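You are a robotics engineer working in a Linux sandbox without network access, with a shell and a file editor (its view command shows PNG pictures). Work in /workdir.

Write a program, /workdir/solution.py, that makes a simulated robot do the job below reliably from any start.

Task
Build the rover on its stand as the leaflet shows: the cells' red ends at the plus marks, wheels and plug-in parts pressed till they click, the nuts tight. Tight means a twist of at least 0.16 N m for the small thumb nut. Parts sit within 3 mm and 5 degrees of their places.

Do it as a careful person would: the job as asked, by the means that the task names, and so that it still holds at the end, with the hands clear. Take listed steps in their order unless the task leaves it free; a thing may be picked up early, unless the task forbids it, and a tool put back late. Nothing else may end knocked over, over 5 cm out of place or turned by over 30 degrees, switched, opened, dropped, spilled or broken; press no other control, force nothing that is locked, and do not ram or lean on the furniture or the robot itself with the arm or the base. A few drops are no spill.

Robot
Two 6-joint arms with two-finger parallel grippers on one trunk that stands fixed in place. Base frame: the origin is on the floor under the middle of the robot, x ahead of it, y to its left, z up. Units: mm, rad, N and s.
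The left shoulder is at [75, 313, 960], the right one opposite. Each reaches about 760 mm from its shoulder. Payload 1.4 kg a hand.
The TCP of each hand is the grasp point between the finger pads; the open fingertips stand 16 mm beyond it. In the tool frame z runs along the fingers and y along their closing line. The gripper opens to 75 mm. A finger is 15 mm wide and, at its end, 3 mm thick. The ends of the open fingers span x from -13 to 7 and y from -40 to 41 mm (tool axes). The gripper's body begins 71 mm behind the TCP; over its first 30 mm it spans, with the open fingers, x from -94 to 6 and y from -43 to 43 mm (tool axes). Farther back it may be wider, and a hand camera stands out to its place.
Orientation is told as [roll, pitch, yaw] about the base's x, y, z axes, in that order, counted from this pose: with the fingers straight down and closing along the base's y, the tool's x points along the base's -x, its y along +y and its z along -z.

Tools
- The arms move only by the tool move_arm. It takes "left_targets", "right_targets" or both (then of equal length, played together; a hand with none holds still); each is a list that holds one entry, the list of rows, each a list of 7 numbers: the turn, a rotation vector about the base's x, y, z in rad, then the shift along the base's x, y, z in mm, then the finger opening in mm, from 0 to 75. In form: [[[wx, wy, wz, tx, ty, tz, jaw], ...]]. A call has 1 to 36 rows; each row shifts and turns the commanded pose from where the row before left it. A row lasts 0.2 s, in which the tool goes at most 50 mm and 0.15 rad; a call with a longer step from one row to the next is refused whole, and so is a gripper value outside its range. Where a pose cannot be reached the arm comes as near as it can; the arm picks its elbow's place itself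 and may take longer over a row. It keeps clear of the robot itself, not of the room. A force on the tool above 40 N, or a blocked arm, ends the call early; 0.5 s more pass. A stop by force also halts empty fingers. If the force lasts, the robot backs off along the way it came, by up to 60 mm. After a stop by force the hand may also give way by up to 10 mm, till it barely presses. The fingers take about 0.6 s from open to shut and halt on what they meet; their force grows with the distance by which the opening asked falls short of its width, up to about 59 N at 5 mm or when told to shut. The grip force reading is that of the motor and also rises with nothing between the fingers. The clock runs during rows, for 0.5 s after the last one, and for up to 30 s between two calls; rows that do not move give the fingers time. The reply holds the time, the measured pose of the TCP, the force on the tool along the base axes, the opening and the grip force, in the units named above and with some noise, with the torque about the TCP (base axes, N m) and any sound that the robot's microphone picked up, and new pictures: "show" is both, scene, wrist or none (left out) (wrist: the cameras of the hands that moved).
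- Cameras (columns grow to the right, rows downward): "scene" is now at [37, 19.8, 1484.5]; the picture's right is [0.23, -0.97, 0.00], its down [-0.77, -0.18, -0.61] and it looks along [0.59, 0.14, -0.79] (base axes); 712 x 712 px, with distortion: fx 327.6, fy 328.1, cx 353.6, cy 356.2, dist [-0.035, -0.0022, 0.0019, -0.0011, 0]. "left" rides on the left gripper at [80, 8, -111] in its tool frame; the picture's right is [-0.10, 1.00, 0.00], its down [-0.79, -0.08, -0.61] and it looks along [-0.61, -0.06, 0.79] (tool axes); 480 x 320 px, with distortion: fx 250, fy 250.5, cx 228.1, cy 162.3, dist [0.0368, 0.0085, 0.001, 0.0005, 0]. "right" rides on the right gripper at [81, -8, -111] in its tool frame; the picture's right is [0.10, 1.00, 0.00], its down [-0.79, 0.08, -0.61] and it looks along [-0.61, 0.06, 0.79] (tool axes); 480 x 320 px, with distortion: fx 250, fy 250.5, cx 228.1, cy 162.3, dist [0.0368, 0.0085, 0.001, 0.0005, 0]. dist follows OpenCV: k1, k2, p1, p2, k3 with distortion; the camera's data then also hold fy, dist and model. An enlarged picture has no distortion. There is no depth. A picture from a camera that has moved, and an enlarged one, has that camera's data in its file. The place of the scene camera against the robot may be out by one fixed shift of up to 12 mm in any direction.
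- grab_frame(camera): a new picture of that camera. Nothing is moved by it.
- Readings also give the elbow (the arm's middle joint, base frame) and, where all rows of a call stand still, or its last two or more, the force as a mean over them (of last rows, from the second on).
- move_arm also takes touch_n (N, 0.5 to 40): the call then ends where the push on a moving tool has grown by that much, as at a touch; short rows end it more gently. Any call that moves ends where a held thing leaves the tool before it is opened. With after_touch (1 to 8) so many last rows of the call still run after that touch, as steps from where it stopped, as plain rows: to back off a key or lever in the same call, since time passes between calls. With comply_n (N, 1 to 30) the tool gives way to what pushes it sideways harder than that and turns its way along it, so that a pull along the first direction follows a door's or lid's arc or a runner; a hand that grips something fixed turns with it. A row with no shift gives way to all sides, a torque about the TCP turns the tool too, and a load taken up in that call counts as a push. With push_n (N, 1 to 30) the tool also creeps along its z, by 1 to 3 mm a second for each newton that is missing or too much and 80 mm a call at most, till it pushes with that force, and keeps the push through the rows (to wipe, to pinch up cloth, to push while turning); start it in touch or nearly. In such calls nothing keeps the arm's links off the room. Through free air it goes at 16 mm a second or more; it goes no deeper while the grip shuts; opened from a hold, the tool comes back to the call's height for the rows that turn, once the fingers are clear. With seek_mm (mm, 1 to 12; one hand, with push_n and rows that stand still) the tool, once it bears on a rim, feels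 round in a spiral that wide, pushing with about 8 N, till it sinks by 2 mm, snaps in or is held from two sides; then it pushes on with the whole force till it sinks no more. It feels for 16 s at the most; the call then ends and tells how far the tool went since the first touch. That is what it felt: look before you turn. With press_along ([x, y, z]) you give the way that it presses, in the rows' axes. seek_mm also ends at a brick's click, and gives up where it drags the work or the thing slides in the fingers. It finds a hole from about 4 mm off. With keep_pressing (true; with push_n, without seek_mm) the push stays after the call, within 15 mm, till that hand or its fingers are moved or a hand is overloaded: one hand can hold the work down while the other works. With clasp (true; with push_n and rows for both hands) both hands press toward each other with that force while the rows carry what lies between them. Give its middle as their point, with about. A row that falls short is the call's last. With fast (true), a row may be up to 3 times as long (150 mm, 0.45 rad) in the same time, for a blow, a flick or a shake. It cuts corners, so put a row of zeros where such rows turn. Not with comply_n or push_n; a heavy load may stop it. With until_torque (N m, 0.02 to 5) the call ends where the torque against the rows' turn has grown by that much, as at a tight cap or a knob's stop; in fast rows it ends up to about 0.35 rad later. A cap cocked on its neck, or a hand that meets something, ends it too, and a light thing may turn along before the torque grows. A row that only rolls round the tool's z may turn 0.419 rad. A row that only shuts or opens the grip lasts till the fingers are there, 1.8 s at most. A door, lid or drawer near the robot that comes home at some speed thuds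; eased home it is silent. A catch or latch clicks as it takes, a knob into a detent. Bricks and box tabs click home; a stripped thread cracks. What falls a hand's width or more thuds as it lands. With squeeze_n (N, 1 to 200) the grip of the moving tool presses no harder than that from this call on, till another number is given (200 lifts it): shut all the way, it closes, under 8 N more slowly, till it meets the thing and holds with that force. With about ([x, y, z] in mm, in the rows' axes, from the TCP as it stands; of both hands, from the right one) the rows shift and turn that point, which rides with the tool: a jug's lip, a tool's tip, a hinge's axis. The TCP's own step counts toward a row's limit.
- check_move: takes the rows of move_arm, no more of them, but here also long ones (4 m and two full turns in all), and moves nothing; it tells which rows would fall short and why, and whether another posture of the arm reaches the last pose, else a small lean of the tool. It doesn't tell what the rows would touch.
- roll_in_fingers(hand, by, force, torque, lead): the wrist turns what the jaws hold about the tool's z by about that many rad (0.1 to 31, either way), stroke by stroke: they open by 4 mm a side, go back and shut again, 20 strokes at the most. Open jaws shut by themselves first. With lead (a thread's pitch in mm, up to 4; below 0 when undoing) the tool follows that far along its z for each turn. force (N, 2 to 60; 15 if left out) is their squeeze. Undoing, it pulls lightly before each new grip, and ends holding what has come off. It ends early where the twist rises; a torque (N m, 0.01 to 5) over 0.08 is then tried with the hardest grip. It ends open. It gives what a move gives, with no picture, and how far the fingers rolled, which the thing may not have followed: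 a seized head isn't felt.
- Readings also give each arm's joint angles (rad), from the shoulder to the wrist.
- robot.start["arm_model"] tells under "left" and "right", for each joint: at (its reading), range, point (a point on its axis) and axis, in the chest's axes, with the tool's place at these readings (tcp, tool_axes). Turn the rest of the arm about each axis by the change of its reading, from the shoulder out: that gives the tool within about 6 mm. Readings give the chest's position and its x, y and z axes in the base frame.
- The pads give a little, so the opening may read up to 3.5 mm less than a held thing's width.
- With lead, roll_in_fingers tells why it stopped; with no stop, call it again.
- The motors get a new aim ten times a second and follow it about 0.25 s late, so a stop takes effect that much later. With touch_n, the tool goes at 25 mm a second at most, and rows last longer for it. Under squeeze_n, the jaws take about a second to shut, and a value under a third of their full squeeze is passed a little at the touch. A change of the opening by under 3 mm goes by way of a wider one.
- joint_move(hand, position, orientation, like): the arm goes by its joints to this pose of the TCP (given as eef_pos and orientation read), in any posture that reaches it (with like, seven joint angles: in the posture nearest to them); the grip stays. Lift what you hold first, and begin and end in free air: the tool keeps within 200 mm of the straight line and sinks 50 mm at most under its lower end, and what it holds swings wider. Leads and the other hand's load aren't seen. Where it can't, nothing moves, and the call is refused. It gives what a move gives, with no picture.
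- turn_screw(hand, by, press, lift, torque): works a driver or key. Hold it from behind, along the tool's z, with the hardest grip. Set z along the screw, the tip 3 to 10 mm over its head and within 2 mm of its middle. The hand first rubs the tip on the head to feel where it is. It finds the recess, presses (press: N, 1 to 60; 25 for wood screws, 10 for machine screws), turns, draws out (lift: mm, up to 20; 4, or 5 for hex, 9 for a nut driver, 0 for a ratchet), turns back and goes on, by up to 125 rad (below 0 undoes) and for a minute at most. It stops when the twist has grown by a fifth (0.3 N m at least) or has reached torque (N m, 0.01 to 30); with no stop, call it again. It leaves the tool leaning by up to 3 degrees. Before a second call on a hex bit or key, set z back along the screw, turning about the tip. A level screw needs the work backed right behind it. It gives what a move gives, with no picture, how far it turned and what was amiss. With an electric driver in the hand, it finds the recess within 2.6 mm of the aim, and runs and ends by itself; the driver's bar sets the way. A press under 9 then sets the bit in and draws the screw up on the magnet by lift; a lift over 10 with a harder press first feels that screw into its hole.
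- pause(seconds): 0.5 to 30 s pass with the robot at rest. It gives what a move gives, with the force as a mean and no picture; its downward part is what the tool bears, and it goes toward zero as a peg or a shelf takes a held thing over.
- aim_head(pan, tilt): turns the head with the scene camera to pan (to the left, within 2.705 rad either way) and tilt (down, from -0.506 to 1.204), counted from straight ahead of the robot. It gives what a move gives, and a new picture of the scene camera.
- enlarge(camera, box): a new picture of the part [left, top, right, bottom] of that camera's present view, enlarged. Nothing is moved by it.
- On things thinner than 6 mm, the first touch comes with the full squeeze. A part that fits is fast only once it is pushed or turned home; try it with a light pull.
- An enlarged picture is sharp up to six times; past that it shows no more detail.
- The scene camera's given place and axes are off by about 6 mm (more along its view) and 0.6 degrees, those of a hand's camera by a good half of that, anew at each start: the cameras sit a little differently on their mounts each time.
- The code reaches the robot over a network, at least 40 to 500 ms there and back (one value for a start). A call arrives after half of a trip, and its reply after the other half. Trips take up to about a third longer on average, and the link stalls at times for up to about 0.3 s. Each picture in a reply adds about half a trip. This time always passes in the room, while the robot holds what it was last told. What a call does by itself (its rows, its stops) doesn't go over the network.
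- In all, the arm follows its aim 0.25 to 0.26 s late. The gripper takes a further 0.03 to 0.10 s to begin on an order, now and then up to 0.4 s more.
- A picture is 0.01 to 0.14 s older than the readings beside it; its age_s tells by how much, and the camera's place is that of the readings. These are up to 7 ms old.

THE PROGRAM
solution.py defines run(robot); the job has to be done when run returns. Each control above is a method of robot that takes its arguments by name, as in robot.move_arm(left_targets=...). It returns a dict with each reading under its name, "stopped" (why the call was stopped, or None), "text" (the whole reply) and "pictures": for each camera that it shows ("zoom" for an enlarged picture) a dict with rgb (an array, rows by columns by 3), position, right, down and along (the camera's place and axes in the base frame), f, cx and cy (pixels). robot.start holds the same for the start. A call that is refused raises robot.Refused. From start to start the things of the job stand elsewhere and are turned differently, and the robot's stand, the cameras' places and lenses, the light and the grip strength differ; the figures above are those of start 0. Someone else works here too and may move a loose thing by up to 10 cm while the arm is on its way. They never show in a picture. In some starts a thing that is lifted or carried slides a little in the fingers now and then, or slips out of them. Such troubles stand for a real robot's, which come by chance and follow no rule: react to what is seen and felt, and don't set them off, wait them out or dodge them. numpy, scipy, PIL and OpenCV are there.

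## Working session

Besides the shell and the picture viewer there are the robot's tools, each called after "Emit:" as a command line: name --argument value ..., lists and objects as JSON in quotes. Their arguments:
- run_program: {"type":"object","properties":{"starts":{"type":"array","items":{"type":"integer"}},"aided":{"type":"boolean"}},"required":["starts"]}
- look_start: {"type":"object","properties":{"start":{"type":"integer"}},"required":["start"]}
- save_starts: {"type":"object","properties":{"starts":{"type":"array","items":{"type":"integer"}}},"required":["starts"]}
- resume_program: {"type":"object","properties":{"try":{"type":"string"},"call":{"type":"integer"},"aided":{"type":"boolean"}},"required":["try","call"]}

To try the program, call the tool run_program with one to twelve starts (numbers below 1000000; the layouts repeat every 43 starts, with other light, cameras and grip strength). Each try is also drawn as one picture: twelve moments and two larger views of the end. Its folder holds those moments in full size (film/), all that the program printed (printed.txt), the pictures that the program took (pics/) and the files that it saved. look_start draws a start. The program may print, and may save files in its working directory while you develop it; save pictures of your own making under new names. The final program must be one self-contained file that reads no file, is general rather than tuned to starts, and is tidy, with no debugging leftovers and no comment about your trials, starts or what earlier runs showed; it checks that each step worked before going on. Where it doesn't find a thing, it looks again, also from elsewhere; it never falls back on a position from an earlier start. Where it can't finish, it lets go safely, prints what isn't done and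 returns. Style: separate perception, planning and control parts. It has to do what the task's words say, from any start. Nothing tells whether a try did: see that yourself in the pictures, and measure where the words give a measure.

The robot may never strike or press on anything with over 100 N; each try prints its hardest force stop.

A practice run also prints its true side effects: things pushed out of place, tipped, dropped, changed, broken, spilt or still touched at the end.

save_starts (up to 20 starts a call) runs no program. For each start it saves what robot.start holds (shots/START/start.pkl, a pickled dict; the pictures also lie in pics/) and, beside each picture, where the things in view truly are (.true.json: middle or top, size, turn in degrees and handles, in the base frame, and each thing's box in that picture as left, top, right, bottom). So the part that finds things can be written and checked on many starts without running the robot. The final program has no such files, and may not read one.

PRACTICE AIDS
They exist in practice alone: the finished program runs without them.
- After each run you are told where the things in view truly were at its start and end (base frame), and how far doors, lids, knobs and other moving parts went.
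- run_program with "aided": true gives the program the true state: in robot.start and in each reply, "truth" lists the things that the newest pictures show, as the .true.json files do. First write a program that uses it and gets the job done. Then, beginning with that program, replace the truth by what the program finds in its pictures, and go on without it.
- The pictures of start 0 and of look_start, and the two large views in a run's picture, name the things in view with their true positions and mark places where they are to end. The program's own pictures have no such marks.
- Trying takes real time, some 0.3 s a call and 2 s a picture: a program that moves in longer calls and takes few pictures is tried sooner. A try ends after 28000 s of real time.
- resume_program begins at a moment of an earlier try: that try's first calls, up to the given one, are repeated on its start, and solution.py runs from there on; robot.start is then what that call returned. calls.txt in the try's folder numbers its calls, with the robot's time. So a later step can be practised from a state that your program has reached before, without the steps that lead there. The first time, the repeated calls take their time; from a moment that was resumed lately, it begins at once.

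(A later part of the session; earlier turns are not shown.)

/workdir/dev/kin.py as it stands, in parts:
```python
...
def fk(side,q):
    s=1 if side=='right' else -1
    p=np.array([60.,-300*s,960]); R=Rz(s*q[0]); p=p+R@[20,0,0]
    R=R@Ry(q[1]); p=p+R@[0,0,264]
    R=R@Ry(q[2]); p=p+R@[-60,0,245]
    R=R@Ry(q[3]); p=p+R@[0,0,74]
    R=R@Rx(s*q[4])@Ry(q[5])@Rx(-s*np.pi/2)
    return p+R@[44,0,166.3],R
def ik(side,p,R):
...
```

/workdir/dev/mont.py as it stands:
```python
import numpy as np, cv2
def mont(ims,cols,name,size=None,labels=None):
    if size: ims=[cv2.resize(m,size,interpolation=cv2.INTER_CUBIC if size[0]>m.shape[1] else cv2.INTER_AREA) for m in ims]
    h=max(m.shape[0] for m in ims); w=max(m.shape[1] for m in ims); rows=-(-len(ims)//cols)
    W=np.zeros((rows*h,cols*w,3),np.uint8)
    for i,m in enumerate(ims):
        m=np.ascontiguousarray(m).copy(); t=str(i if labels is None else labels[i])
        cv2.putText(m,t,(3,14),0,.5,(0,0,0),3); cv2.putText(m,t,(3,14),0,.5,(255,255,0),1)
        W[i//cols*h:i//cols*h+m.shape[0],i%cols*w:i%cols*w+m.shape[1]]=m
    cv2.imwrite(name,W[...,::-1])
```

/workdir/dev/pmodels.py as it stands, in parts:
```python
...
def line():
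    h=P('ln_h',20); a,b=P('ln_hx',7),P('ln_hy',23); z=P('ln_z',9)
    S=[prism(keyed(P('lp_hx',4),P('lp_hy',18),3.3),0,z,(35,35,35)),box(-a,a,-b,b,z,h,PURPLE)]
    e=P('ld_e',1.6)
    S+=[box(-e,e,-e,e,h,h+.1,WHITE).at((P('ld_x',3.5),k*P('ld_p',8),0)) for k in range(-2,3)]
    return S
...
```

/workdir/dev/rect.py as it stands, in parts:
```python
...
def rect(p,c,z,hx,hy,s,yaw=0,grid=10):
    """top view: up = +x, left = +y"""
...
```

```bash
cd /workdir; cat > dev/plot.py <<'E'
import numpy as np, cv2
COL=[(200,60,0),(0,120,255),(0,160,0),(0,0,200),(160,0,160),(0,0,0)]
def panel(series,w=480,h=170,title='',xs=None,lines=True):
    im=np.full((h,w,3),255,np.uint8)
    lo=min(np.nanmin(s) for s in series); hi=max(np.nanmax(s) for s in series)+1e-9
    xs=xs or [np.arange(len(s)) for s in series]; x0=min(np.min(x) for x in xs); x1=max(np.max(x) for x in xs)+1e-9
    X=lambda x:int(45+(x-x0)/(x1-x0)*(w-55)); Y=lambda y:int(h-18-(y-lo)/(hi-lo)*(h-30))
    for y in np.linspace(lo,hi,5): cv2.line(im,(45,Y(y)),(w,Y(y)),(225,225,225)); cv2.putText(im,f'{y:.3g}',(0,Y(y)+4),0,.35,(0,0,0))
    for x in np.linspace(x0,x1,5): cv2.putText(im,f'{x:.3g}',(X(x)-15,h-3),0,.35,(0,0,0))
    for k,(s,x) in enumerate(zip(series,xs)):
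        pts=[(X(a),Y(b)) for a,b in zip(x,s) if np.isfinite(b)]
        for p in pts: cv2.circle(im,p,2,COL[k%6],-1)
        if lines: cv2.polylines(im,[np.array(pts)],False,COL[k%6],1,cv2.LINE_AA)
    cv2.putText(im,title,(50,11),0,.4,(0,0,0)); return im
def grid(ims,cols,name):
    while len(ims)%cols: ims.append(ims[0]*0+255)
    cv2.imwrite(name,np.vstack([np.hstack(ims[i:i+cols]) for i in range(0,len(ims),cols)]))
E
cat > tmp/dyn.py <<'E'
import sys,pickle; sys.path[:0]=['dev','src']
from kin import *; from base import rpy; from plot import *
np.set_printoptions(precision=2,suppress=True,linewidth=200)
ims={}
for c,(s,side) in enumerate(((3,'right'),(3,'left'),(4,'right'))):
    log=[l for l in pickle.load(open(f'runs/007_start{s}/log.pkl','rb')) if l[0]==side]
    st=pickle.load(open(f'shots/{s}/start.pkl','rb'))
    p=np.array(st[side+'_eef_pos']); R=rpy(*st[side+'_orientation'])
    print(log[0][3]['text'][:900] if c==0 else '')
    Q=[];C=[];F=[]
    for _,rows,k,r in log:
        for row in rows: R=Rot.from_rotvec(row[:3]).as_matrix()@R; p=p+row[3:6]
        qc=ik(side,p,R); q=ik(side,np.array(r[side+'_eef_pos']),rpy(*r[side+'_orientation']))
        Q.append(q);C.append(qc);F.append(r[side+'_wrist_force'])
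        if len(Q)<5 or len(Q) in (26,27): print(p-r[side+'_eef_pos'],(qc-q)*1000,F[-1])
    Q=np.array(Q);C=np.array(C)
    for j in range(6):
        ims[j,c]=panel([np.r_[C[1:25,j]-C[1,j],C[25:49,j]-C[25,j]]*1000,np.r_[Q[1:25,j]-C[1,j],Q[25:49,j]-C[25,j]]*1000],title=f'{s} {side} j{j+1}')
grid([ims[k] for k in sorted(ims)],3,'tmp/a.png')
E
python3 tmp/dyn.py
```

```text
t: 0.9
left_eef_pos: [255.9, 471.4, 984.2]
left_orientation: [0.019, 0.003, 0.003]
left_wrist_force: [0.5, -0.3, -0.1]
left_mean force: [-0.12, -0.02, 0.27]
left_moment: [-0.02, 0.0, 0.01]
left_gripper_width: 75.3
left_grasp_force: 0.1
left_joint angles: [-0.611, 0.08, 0.0, 1.726, 1.328, 1.588, -0.609]
left_elbow: [92.8, 322.9, 1223.3]
right_eef_pos: [308.6, -135.1, 986.6]
right_orientation: [0.005, -0.016, 0.002]
right_wrist_force: [0.1, -0.4, 0.6]
right_mean force: [0.25, 0.05, -0.1]
right_moment: [0.04, 0.04, 0.01]
right_gripper_width: 74.9
right_grasp_force: 0.0
right_joint angles: [0.515, 0.229, 0.0, 1.539, 1.356, 1.574, 0.513]
right_elbow: [129.4, -257.6, 1216.6]
right joints allow a turn about the tool's z of: [1.571, -2.618]
chest position: [0.0, 0.2, 960.0]
chest axes: [[1.0, 0.0, 0.0], [0.0, 1.0, 0.0], [0.0, 0.0, 1.0]]
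head pan, tilt: [-0.166, 1.143]
[-0.1  0.3  0. ] [ 0.93  0.24 -0.3   0.06  0.02  0.93] [0.1, -0.4, 0.6]
[ 0.3  1.  -2.2] [ 0.89  5.73 -0.81 -3.72 -1.89  0.89] [4.2, 2.6, 0.6]
[ 0.5  1.1 -1.7] [ 1.08  3.58  0.53 -5.16 -1.71 -1.92] [0.3, 0.4, 0.7]
[0.43 0.51 2.97] [ -0.14 -10.44   3.7   -4.6   -1.13   2.82] [3.5, 1.7, 0.0]
[ 2.79 -0.72  3.14] [-1.94 -4.95  0.43 -8.69  5.56  0.11] [-2.3, 0.6, -0.3]
[ 2.99 -0.92  2.94] [-2.4  -4.45  0.43 -9.2   5.85  0.56] [0.9, 0.3, 0.4]

[-0.1 -0.1  0. ] [-0.85  0.51 -0.58  1.2  -1.65 -0.83] [-0.9, -0.2, 0.2]
[-3.5 -0.9 -1.4] [ 4.95  0.51  5.24  5.22 -3.13  0.94] [-2.8, 1.4, -0.9]
[-3.4 -0.9 -1.6] [ 5.49  2.12  3.71  6.16 -1.41  1.47] [-1.6, 0.5, 0.0]
[-1.66  1.8  -1.71] [-3.86 -6.17 16.36 -6.42 -6.26 -7.26] [-1.7, 0.5, -1.1]
[-0.46 -0.67  1.32] [  1.33  -8.89  12.66 -12.81   0.79   5.75] [2.3, -0.8, -0.4]
[0.14 0.23 1.52] [ -0.76  -8.6   11.37 -11.81   0.75   5.68] [0.9, 0.0, -0.5]

[0.1 0.1 0. ] [ 0.23  0.62 -0.76  0.14 -0.   -0.77] [-0.8, -0.1, 0.0]
[ 1.9  1.  -1.2] [ 0.8   1.82  1.43 -9.4   1.46 -9.2 ] [-2.9, -2.2, 0.0]
[ 1.9  0.6 -1.6] [ -0.4    2.9    1.25  -8.6    0.41 -10.4 ] [-1.1, -0.1, -0.3]
[-1.11  0.99 -1.71] [ 4.97  3.51  2.08 -0.83  3.93  1.74] [-1.8, -0.6, 0.0]
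[0.31 0.28 1.04] [  2.78  -5.8    8.35 -10.5    9.49   5.43] [1.4, 0.5, 0.3]
[0.51 0.18 0.94] [  2.63  -5.21   7.79 -10.55  10.53   6.97] [0.9, -0.4, -0.1]
```

View /workdir/tmp/a.png

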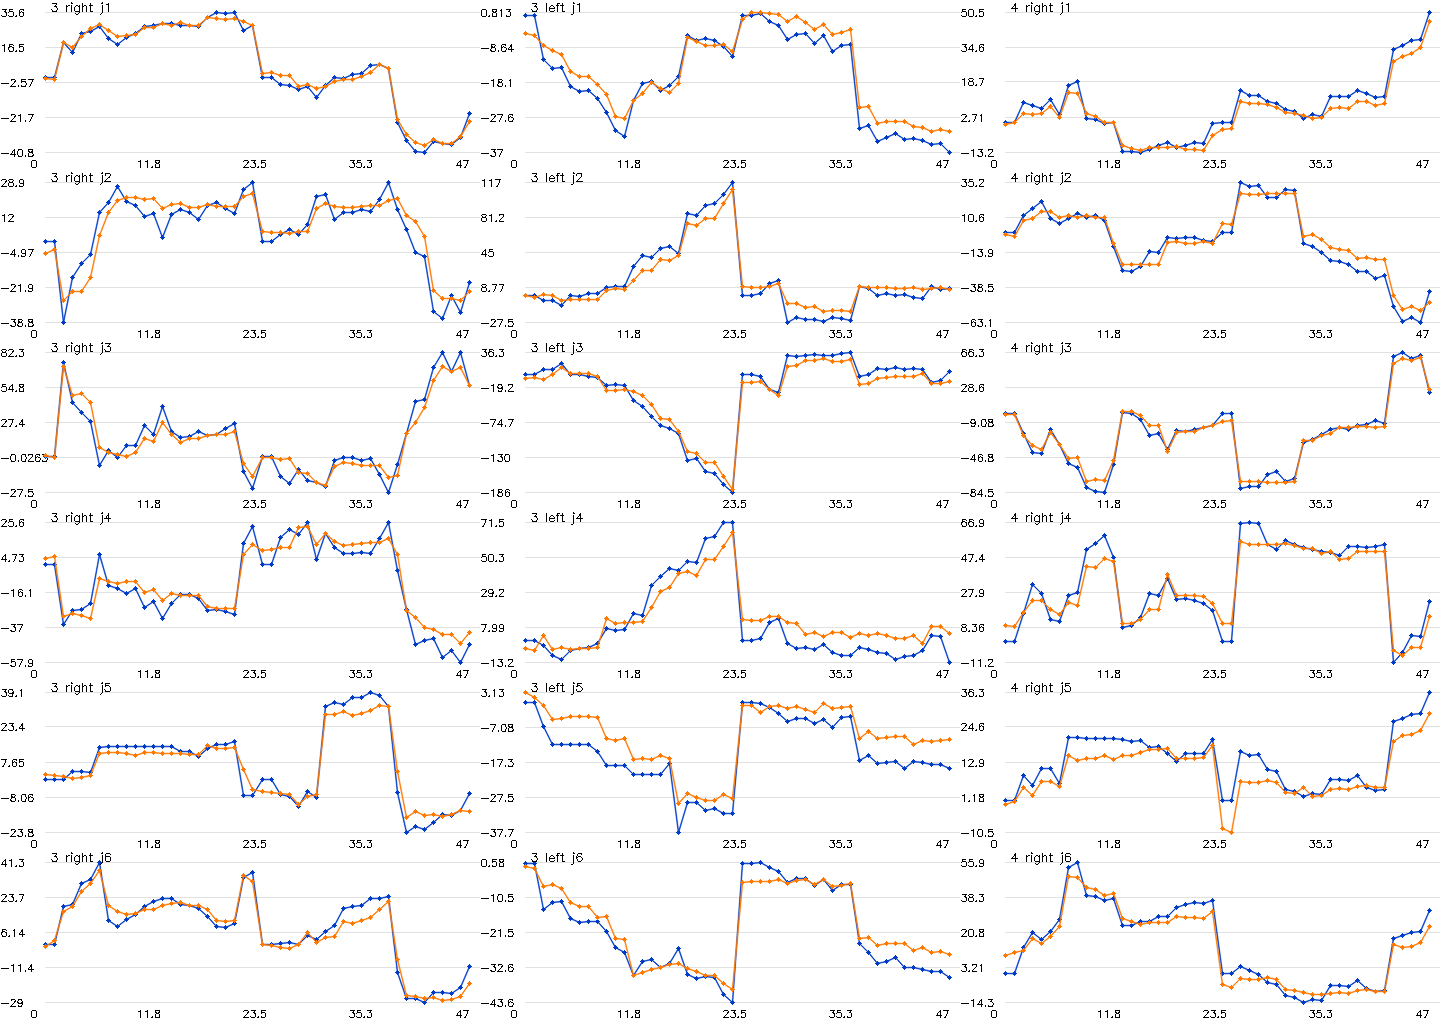

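```bash
cd /workdir; cat > tmp/dyn2.py <<'E'
import sys,pickle; sys.path[:0]=['dev','src']
from kin import *; from base import rpy; from plot import *
from scipy.optimize import least_squares
np.set_printoptions(precision=2,suppress=True,linewidth=200)
def jac(side,q):
    p,R=fk(side,q); J=[]
    for j in range(6):
        p2,R2=fk(side,q+np.eye(6)[j]*1e-5); J.append(np.r_[Rot.from_matrix(R2@R.T).as_rotvec(),(p2-p)/1000]/1e-5)
    return np.array(J).T
ims=[]
for c,(s,side) in enumerate(((3,'right'),(3,'left'),(4,'right'))):
    log=[l for l in pickle.load(open(f'runs/007_start{s}/log.pkl','rb')) if l[0]==side]
    st=pickle.load(open(f'shots/{s}/start.pkl','rb'))
    p=np.array(st[side+'_eef_pos']); R=rpy(*st[side+'_orientation'])
    Q=[];C=[];T=[];t=[]
    for _,rows,k,r in log:
        for row in rows: R=Rot.from_rotvec(row[:3]).as_matrix()@R; p=p+row[3:6]
        qc=ik(side,p,R); q=ik(side,np.array(r[side+'_eef_pos']),rpy(*r[side+'_orientation']))
        Q.append(q);C.append(qc);T.append(jac(side,q).T@np.r_[r[side+'_moment'],r.get(side+'_mean force',r[side+'_wrist_force'])]);t.append(r['t'])
    Q=np.array(Q);C=np.array(C);T=np.array(T)
    print(s,side)
    for j in range(6):
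        e=(C-Q)[:,j]; k=np.polyfit(e,T[:,j],1)
        def res(x):
            d,a,o=x; lag=(C[1:,j]-Q[:-1,j])*1000-o
            pred=np.clip(lag*a,-d,d)+o
            return (pred-e[1:]*1000)[np.abs(lag)<150]
        f=least_squares(res,[6,.8,0],loss='soft_l1')
        print('  j',j+1,'kp',k,'res',np.std(T[:,j]-np.polyval(k,e)).round(3),'sdT',T[:,j].std().round(3),' backlash',f.x,'rms',f.fun.std().round(2))
        if c<2:
            lag=(C[1:,j]-Q[:-1,j])*1000; m=np.abs(lag)<70
            ims.append(panel([e[1:][m]*1000],xs=[lag[m]],lines=False,title=f'{s}{side} j{j+1} lag after vs before'))
grid(ims,3,'tmp/a.png')
E
python3 tmp/dyn2.py
```

```text
3 right
  j 1 kp [-0.54  0.02] res 0.198 sdT 0.198  backlash [ 2.75  0.57 -1.08] rms 1.36
  j 2 kp [19.05  0.08] res 0.357 sdT 0.377  backlash [ 8.45  0.86 -1.6 ] rms 2.08
  j 3 kp [-39.89   0.11] res 0.7 sdT 0.764  backlash [10.61  0.72  0.11] rms 4.18
  j 4 kp [23.19  0.09] res 0.513 sdT 0.535  backlash [9.56 0.93 0.64] rms 3.45
  j 5 kp [-4.27 -0.  ] res 0.068 sdT 0.071  backlash [6.48 0.89 0.11] rms 2.49
  j 6 kp [-3.38  0.  ] res 0.07 sdT 0.072  backlash [ 6.    0.63 -0.33] rms 2.13
3 left
  j 1 kp [-13.69  -0.08] res 0.178 sdT 0.182  backlash [ 2.69  1.12 -1.57] rms 1.32Traceback (most recent call last):
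  File "/workdir/tmp/dyn2.py", line 28, in <module>
    f=least_squares(res,[6,.8,0],loss='soft_l1')
    return func(*args, **kwargs)
    result = trf(vector_fun.fun, vector_fun.jac, x0, f0, J0, lb, ub, ftol, xtol,
                 gtol, max_nfev, x_scale, loss_function, tr_solver,
                 tr_options.copy(), verbose, callback=callback_wrapped)
    return trf_no_bounds(
        fun, jac, x0, f0, J0, ftol, xtol, gtol, max_nfev, x_scale,
        loss_function, tr_solver, tr_options, verbose, callback=callback)
    cost_new = loss_function(f_new, cost_only=True)
    loss(z, rho, cost_only=cost_only)
    ~~~~^^^^^^^^^^^^^^^^^^^^^^^^^^^^^
    rho[0] = 2 * (t**0.5 - 1)
    ~~~^^^
ValueError: could not broadcast input array from shape (47,) into shape (46,)
```

View /workdir/tmp/a.png

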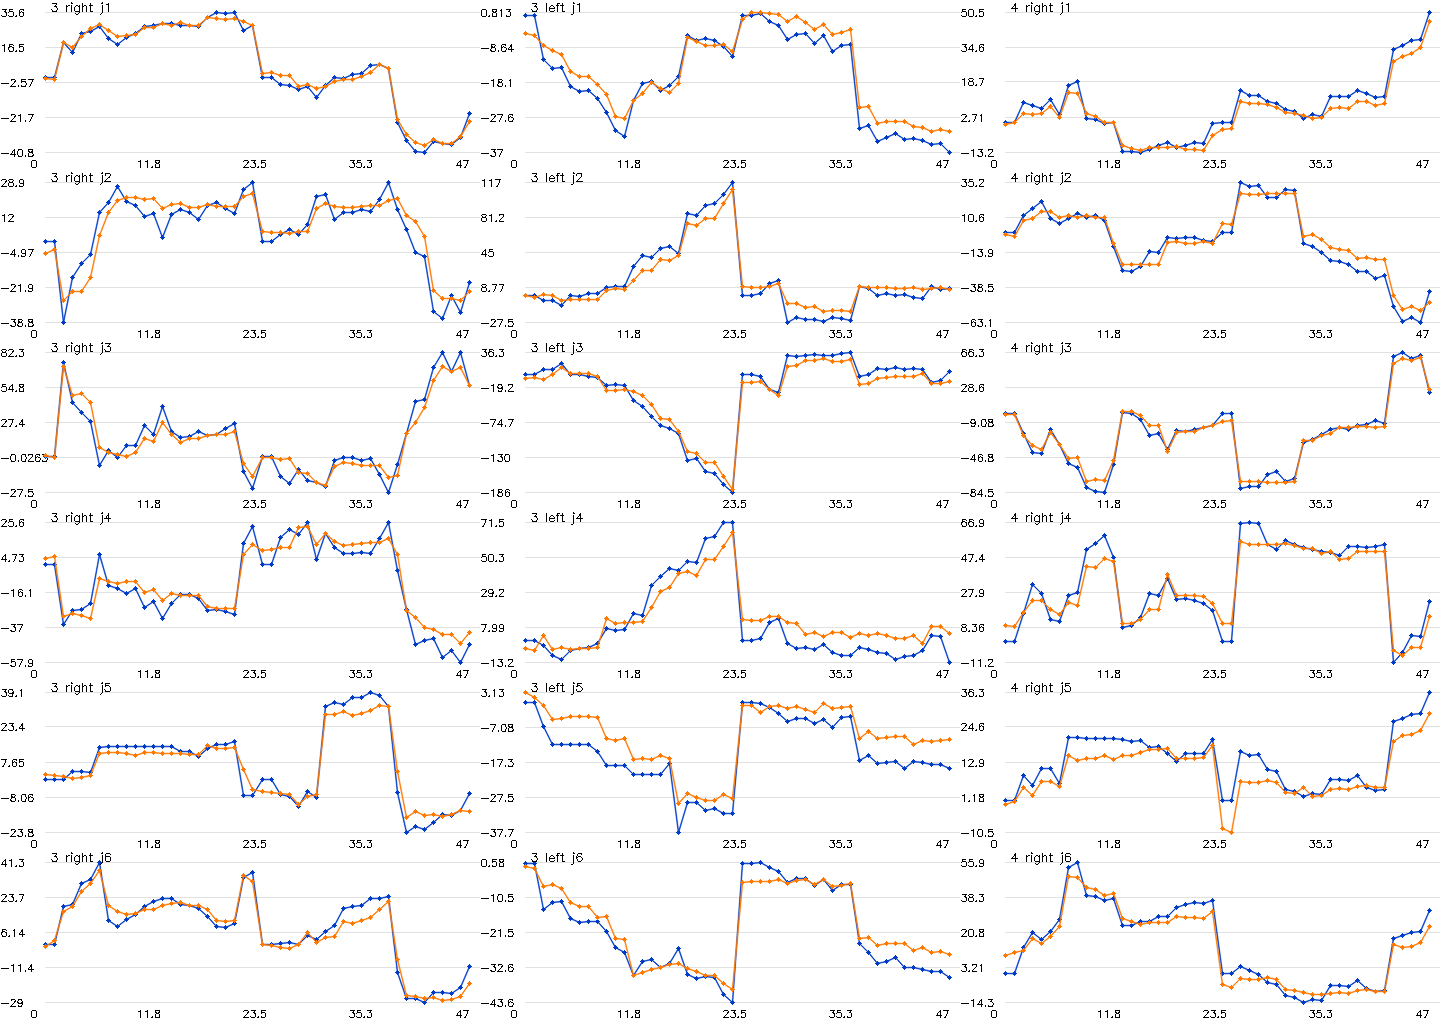

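```bash
cd /workdir; sed -i 's/return (pred-e\[1:\]\*1000)\[np.abs(lag)<150\]/return (pred-e[1:]*1000)[np.abs(lag+o)<150]/' tmp/dyn2.py; python3 tmp/dyn2.py | cut -c1-12,50-; python3 - <<'E'
import pickle
log=pickle.load(open('/workdir/runs/007_start3/log.pkl','rb'))
for l in log[2:25]: print(len(l[1]),l[1][:,3:6].sum(0).round(1),l[3]['right_wrist_force'],l[3].get('right_mean force'),l[3]['t'])
E
```

```text
3 right
  j 1 kp [-0ash [ 2.75  0.57 -1.08] rms 1.36
  j 2 kp [19ash [ 8.45  0.86 -1.6 ] rms 2.08
  j 3 kp [-3ash [10.61  0.72  0.11] rms 4.18
  j 4 kp [23ash [9.56 0.93 0.64] rms 3.45
  j 5 kp [-4ash [6.48 0.89 0.11] rms 2.49
  j 6 kp [-3sh [ 6.    0.63 -0.33] rms 2.13
3 left
  j 1 kp [-1klash [ 2.69  1.12 -1.57] rms 1.32
  j 2 kp [13ash [15.21  0.91 -3.44] rms 2.96
  j 3 kp [-2lash [16.73  0.74  4.63] rms 5.91
  j 4 kp [28sh [12.52  0.94 -0.04] rms 4.77
  j 5 kp [0.h [ 4.05  0.99 -3.58] rms 1.38
  j 6 kp [-1ash [5.71 0.88 0.15] rms 1.45
4 right
  j 1 kp [-0ash [2.91 0.92 1.86] rms 1.18
  j 2 kp [10ash [ 7.89  1.02 -0.77] rms 1.98
  j 3 kp [-2klash [ 5.69  0.7  -0.59] rms 3.7
  j 4 kp [14ash [8.1  0.74 1.63] rms 2.89
  j 5 kp [-2sh [3.55 0.87 3.21] rms 2.08
  j 6 kp [-4sh [4.64 0.91 1.01] rms 1.66
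4 [0. 0. 0.] [0.3, 0.4, 0.7] [0.2, 0.22, 0.53] 5.8
1 [-12.3   2.   -2.7] [3.5, 1.7, 0.0] None 6.8
5 [ 6.   0.4 -0.6] [-1.1, -1.3, 0.2] [-1.77, -0.93, -0.5] 8.7
1 [-1.1  4.6 -1. ] [-1.6, -1.3, -0.5] None 9.7
5 [ 0.2  0.8 -0.1] [-1.0, -1.1, -0.6] [-1.15, -0.96, -0.15] 11.5
3 [1.  0.2 1.2] [-0.8, -1.4, -0.6] [-2.77, -1.7, -0.79] 12.9
5 [ 3.4 -2.1 -5.2] [0.7, -0.1, -0.2] [-0.36, -0.59, 0.21] 14.7
5 [ 2.  -0.4 -1.7] [-1.8, -0.4, -0.2] [-1.79, -1.2, -0.38] 16.4
5 [-2.2  0.6  0.4] [0.0, 0.1, -0.5] [0.38, 0.69, 0.62] 18.2
3 [-0.8  0.6  1. ] [-0.2, 0.3, 0.7] None 19.6
1 [-2.1  0.6 -1.9] [4.4, 3.1, 1.7] None 20.7
3 [0.7 0.7 1. ] [-0.2, -0.3, -0.5] [-0.36, -0.44, -0.42] 22.1
1 [-2.6 -1.1 -0.6] [1.9, 0.6, 0.1] None 23.1
1 [2.2 1.4 0.4] [-3.6, -2.7, -1.0] None 24.1
1 [ 0.1 -0.   0.2] [3.9, 2.2, -0.1] None 25.2
5 [-0.1 -0.3  0.2] [0.2, -0.5, 0.5] [-0.23, 0.06, -0.19] 27.0
1 [-0.3  0.   0.3] [-0.9, -0.1, -0.5] None 28.0
1 [ 1.3  2.5 -1.9] [-3.4, -1.7, -1.4] None 29.0
3 [-0.4  0.4 -0.6] [-0.3, -0.7, -0.1] None 30.4
5 [-0.5 -0.6  0.2] [0.4, 0.9, -0.2] [0.5, 0.36, 0.34] 32.2
5 [-0.6 -0.2  0. ] [0.6, 0.6, 1.0] [1.12, 0.87, 0.01] 34.0
3 [-2.  -0.7  3.9] [-1.2, -0.1, -0.1] [-1.37, -0.68, -0.21] 35.3
3 [0.2 1.5 1.9] [-0.6, -0.4, 0.0] [-1.28, -0.79, -0.22] 36.7
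```

View /workdir/tmp/a.png

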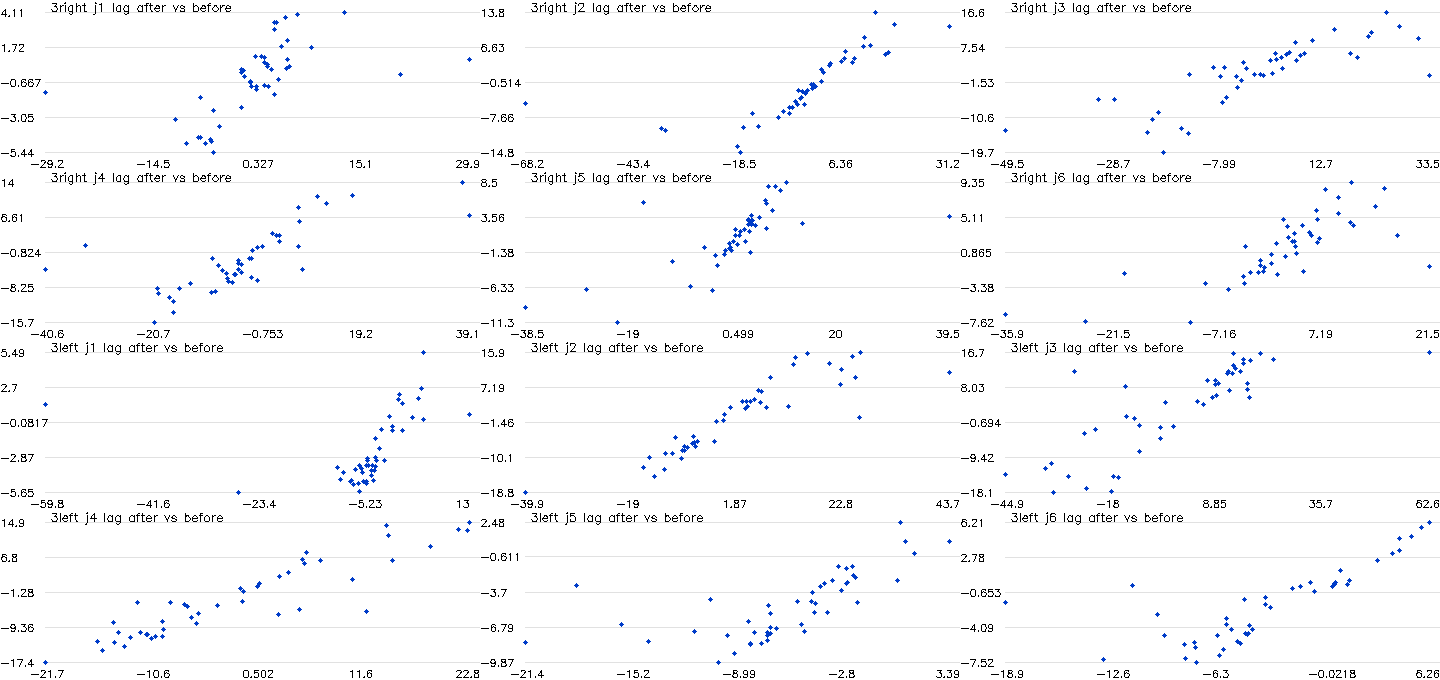

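```bash
cd /workdir; python3 - <<'E'
import sys,pickle; sys.path[:0]=['dev','src']
from mont import mont; from rect import *
ims=[]
for s in range(20):
    d=pickle.load(open(f'shots/{s}/start.pkl','rb')); p=d['pictures']['scene']
    ims.append(rect(p,(520,-50),740,380,620,.31,grid=100))
mont(ims,4,'tmp/a.png')
print(d['arm_model']['left'] if 0 else {k:v for k,v in d['arm_model']['right'].items()})
print([k for k in d])
E
```

```text
{'at': [-0.56706, 0.10036, 0.0, 1.56242, 1.47166, 1.58022, -0.56269], 'range': [[-2.58309, 3.01942], [-1.53589, 2.05949], [0.0, 0.0], [0.03491, 3.05433], [-1.53589, 1.53589], [0.03491, 3.10669], [-2.05949, 2.05949]], 'point': [[60.0, -300.0, -40.9], [76.9, -310.7, 0.0], [76.9, -310.7, 0.0], [99.2, -324.9, 262.7], [309.6, -458.9, 299.9], [343.4, -480.4, 226.2], [310.1, -459.7, 190.6]], 'axis': [[0.0, 0.0, 1.0], [0.5371, 0.8435, 0.0], [0.0, 0.0, 0.0], [0.5371, 0.8435, 0.0], [0.5371, 0.8435, 0.0], [-0.8435, 0.5371, -0.0071], [0.0009, -0.0118, -0.9999]], 'slides': [False, False, False, False, False, False, False], 'tcp': [266.2, -461.0, 59.6], 'tool_axes': [[-1.0, 0.0044, -0.001], [0.0044, 0.9999, -0.0118], [0.0009, -0.0118, -0.9999]]}
['stopped', 'text', 't', 'left_eef_pos', 'left_orientation', 'left_wrist_force', 'left_moment', 'left_gripper_width', 'left_grasp_force', 'left_joint angles', 'left_elbow', 'right_eef_pos', 'right_orientation', 'right_wrist_force', 'right_moment', 'right_gripper_width', 'right_grasp_force', 'right_joint angles', 'right_elbow', 'chest position', 'chest axes', 'head pan, tilt', 'pictures', 'arm_model']
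```

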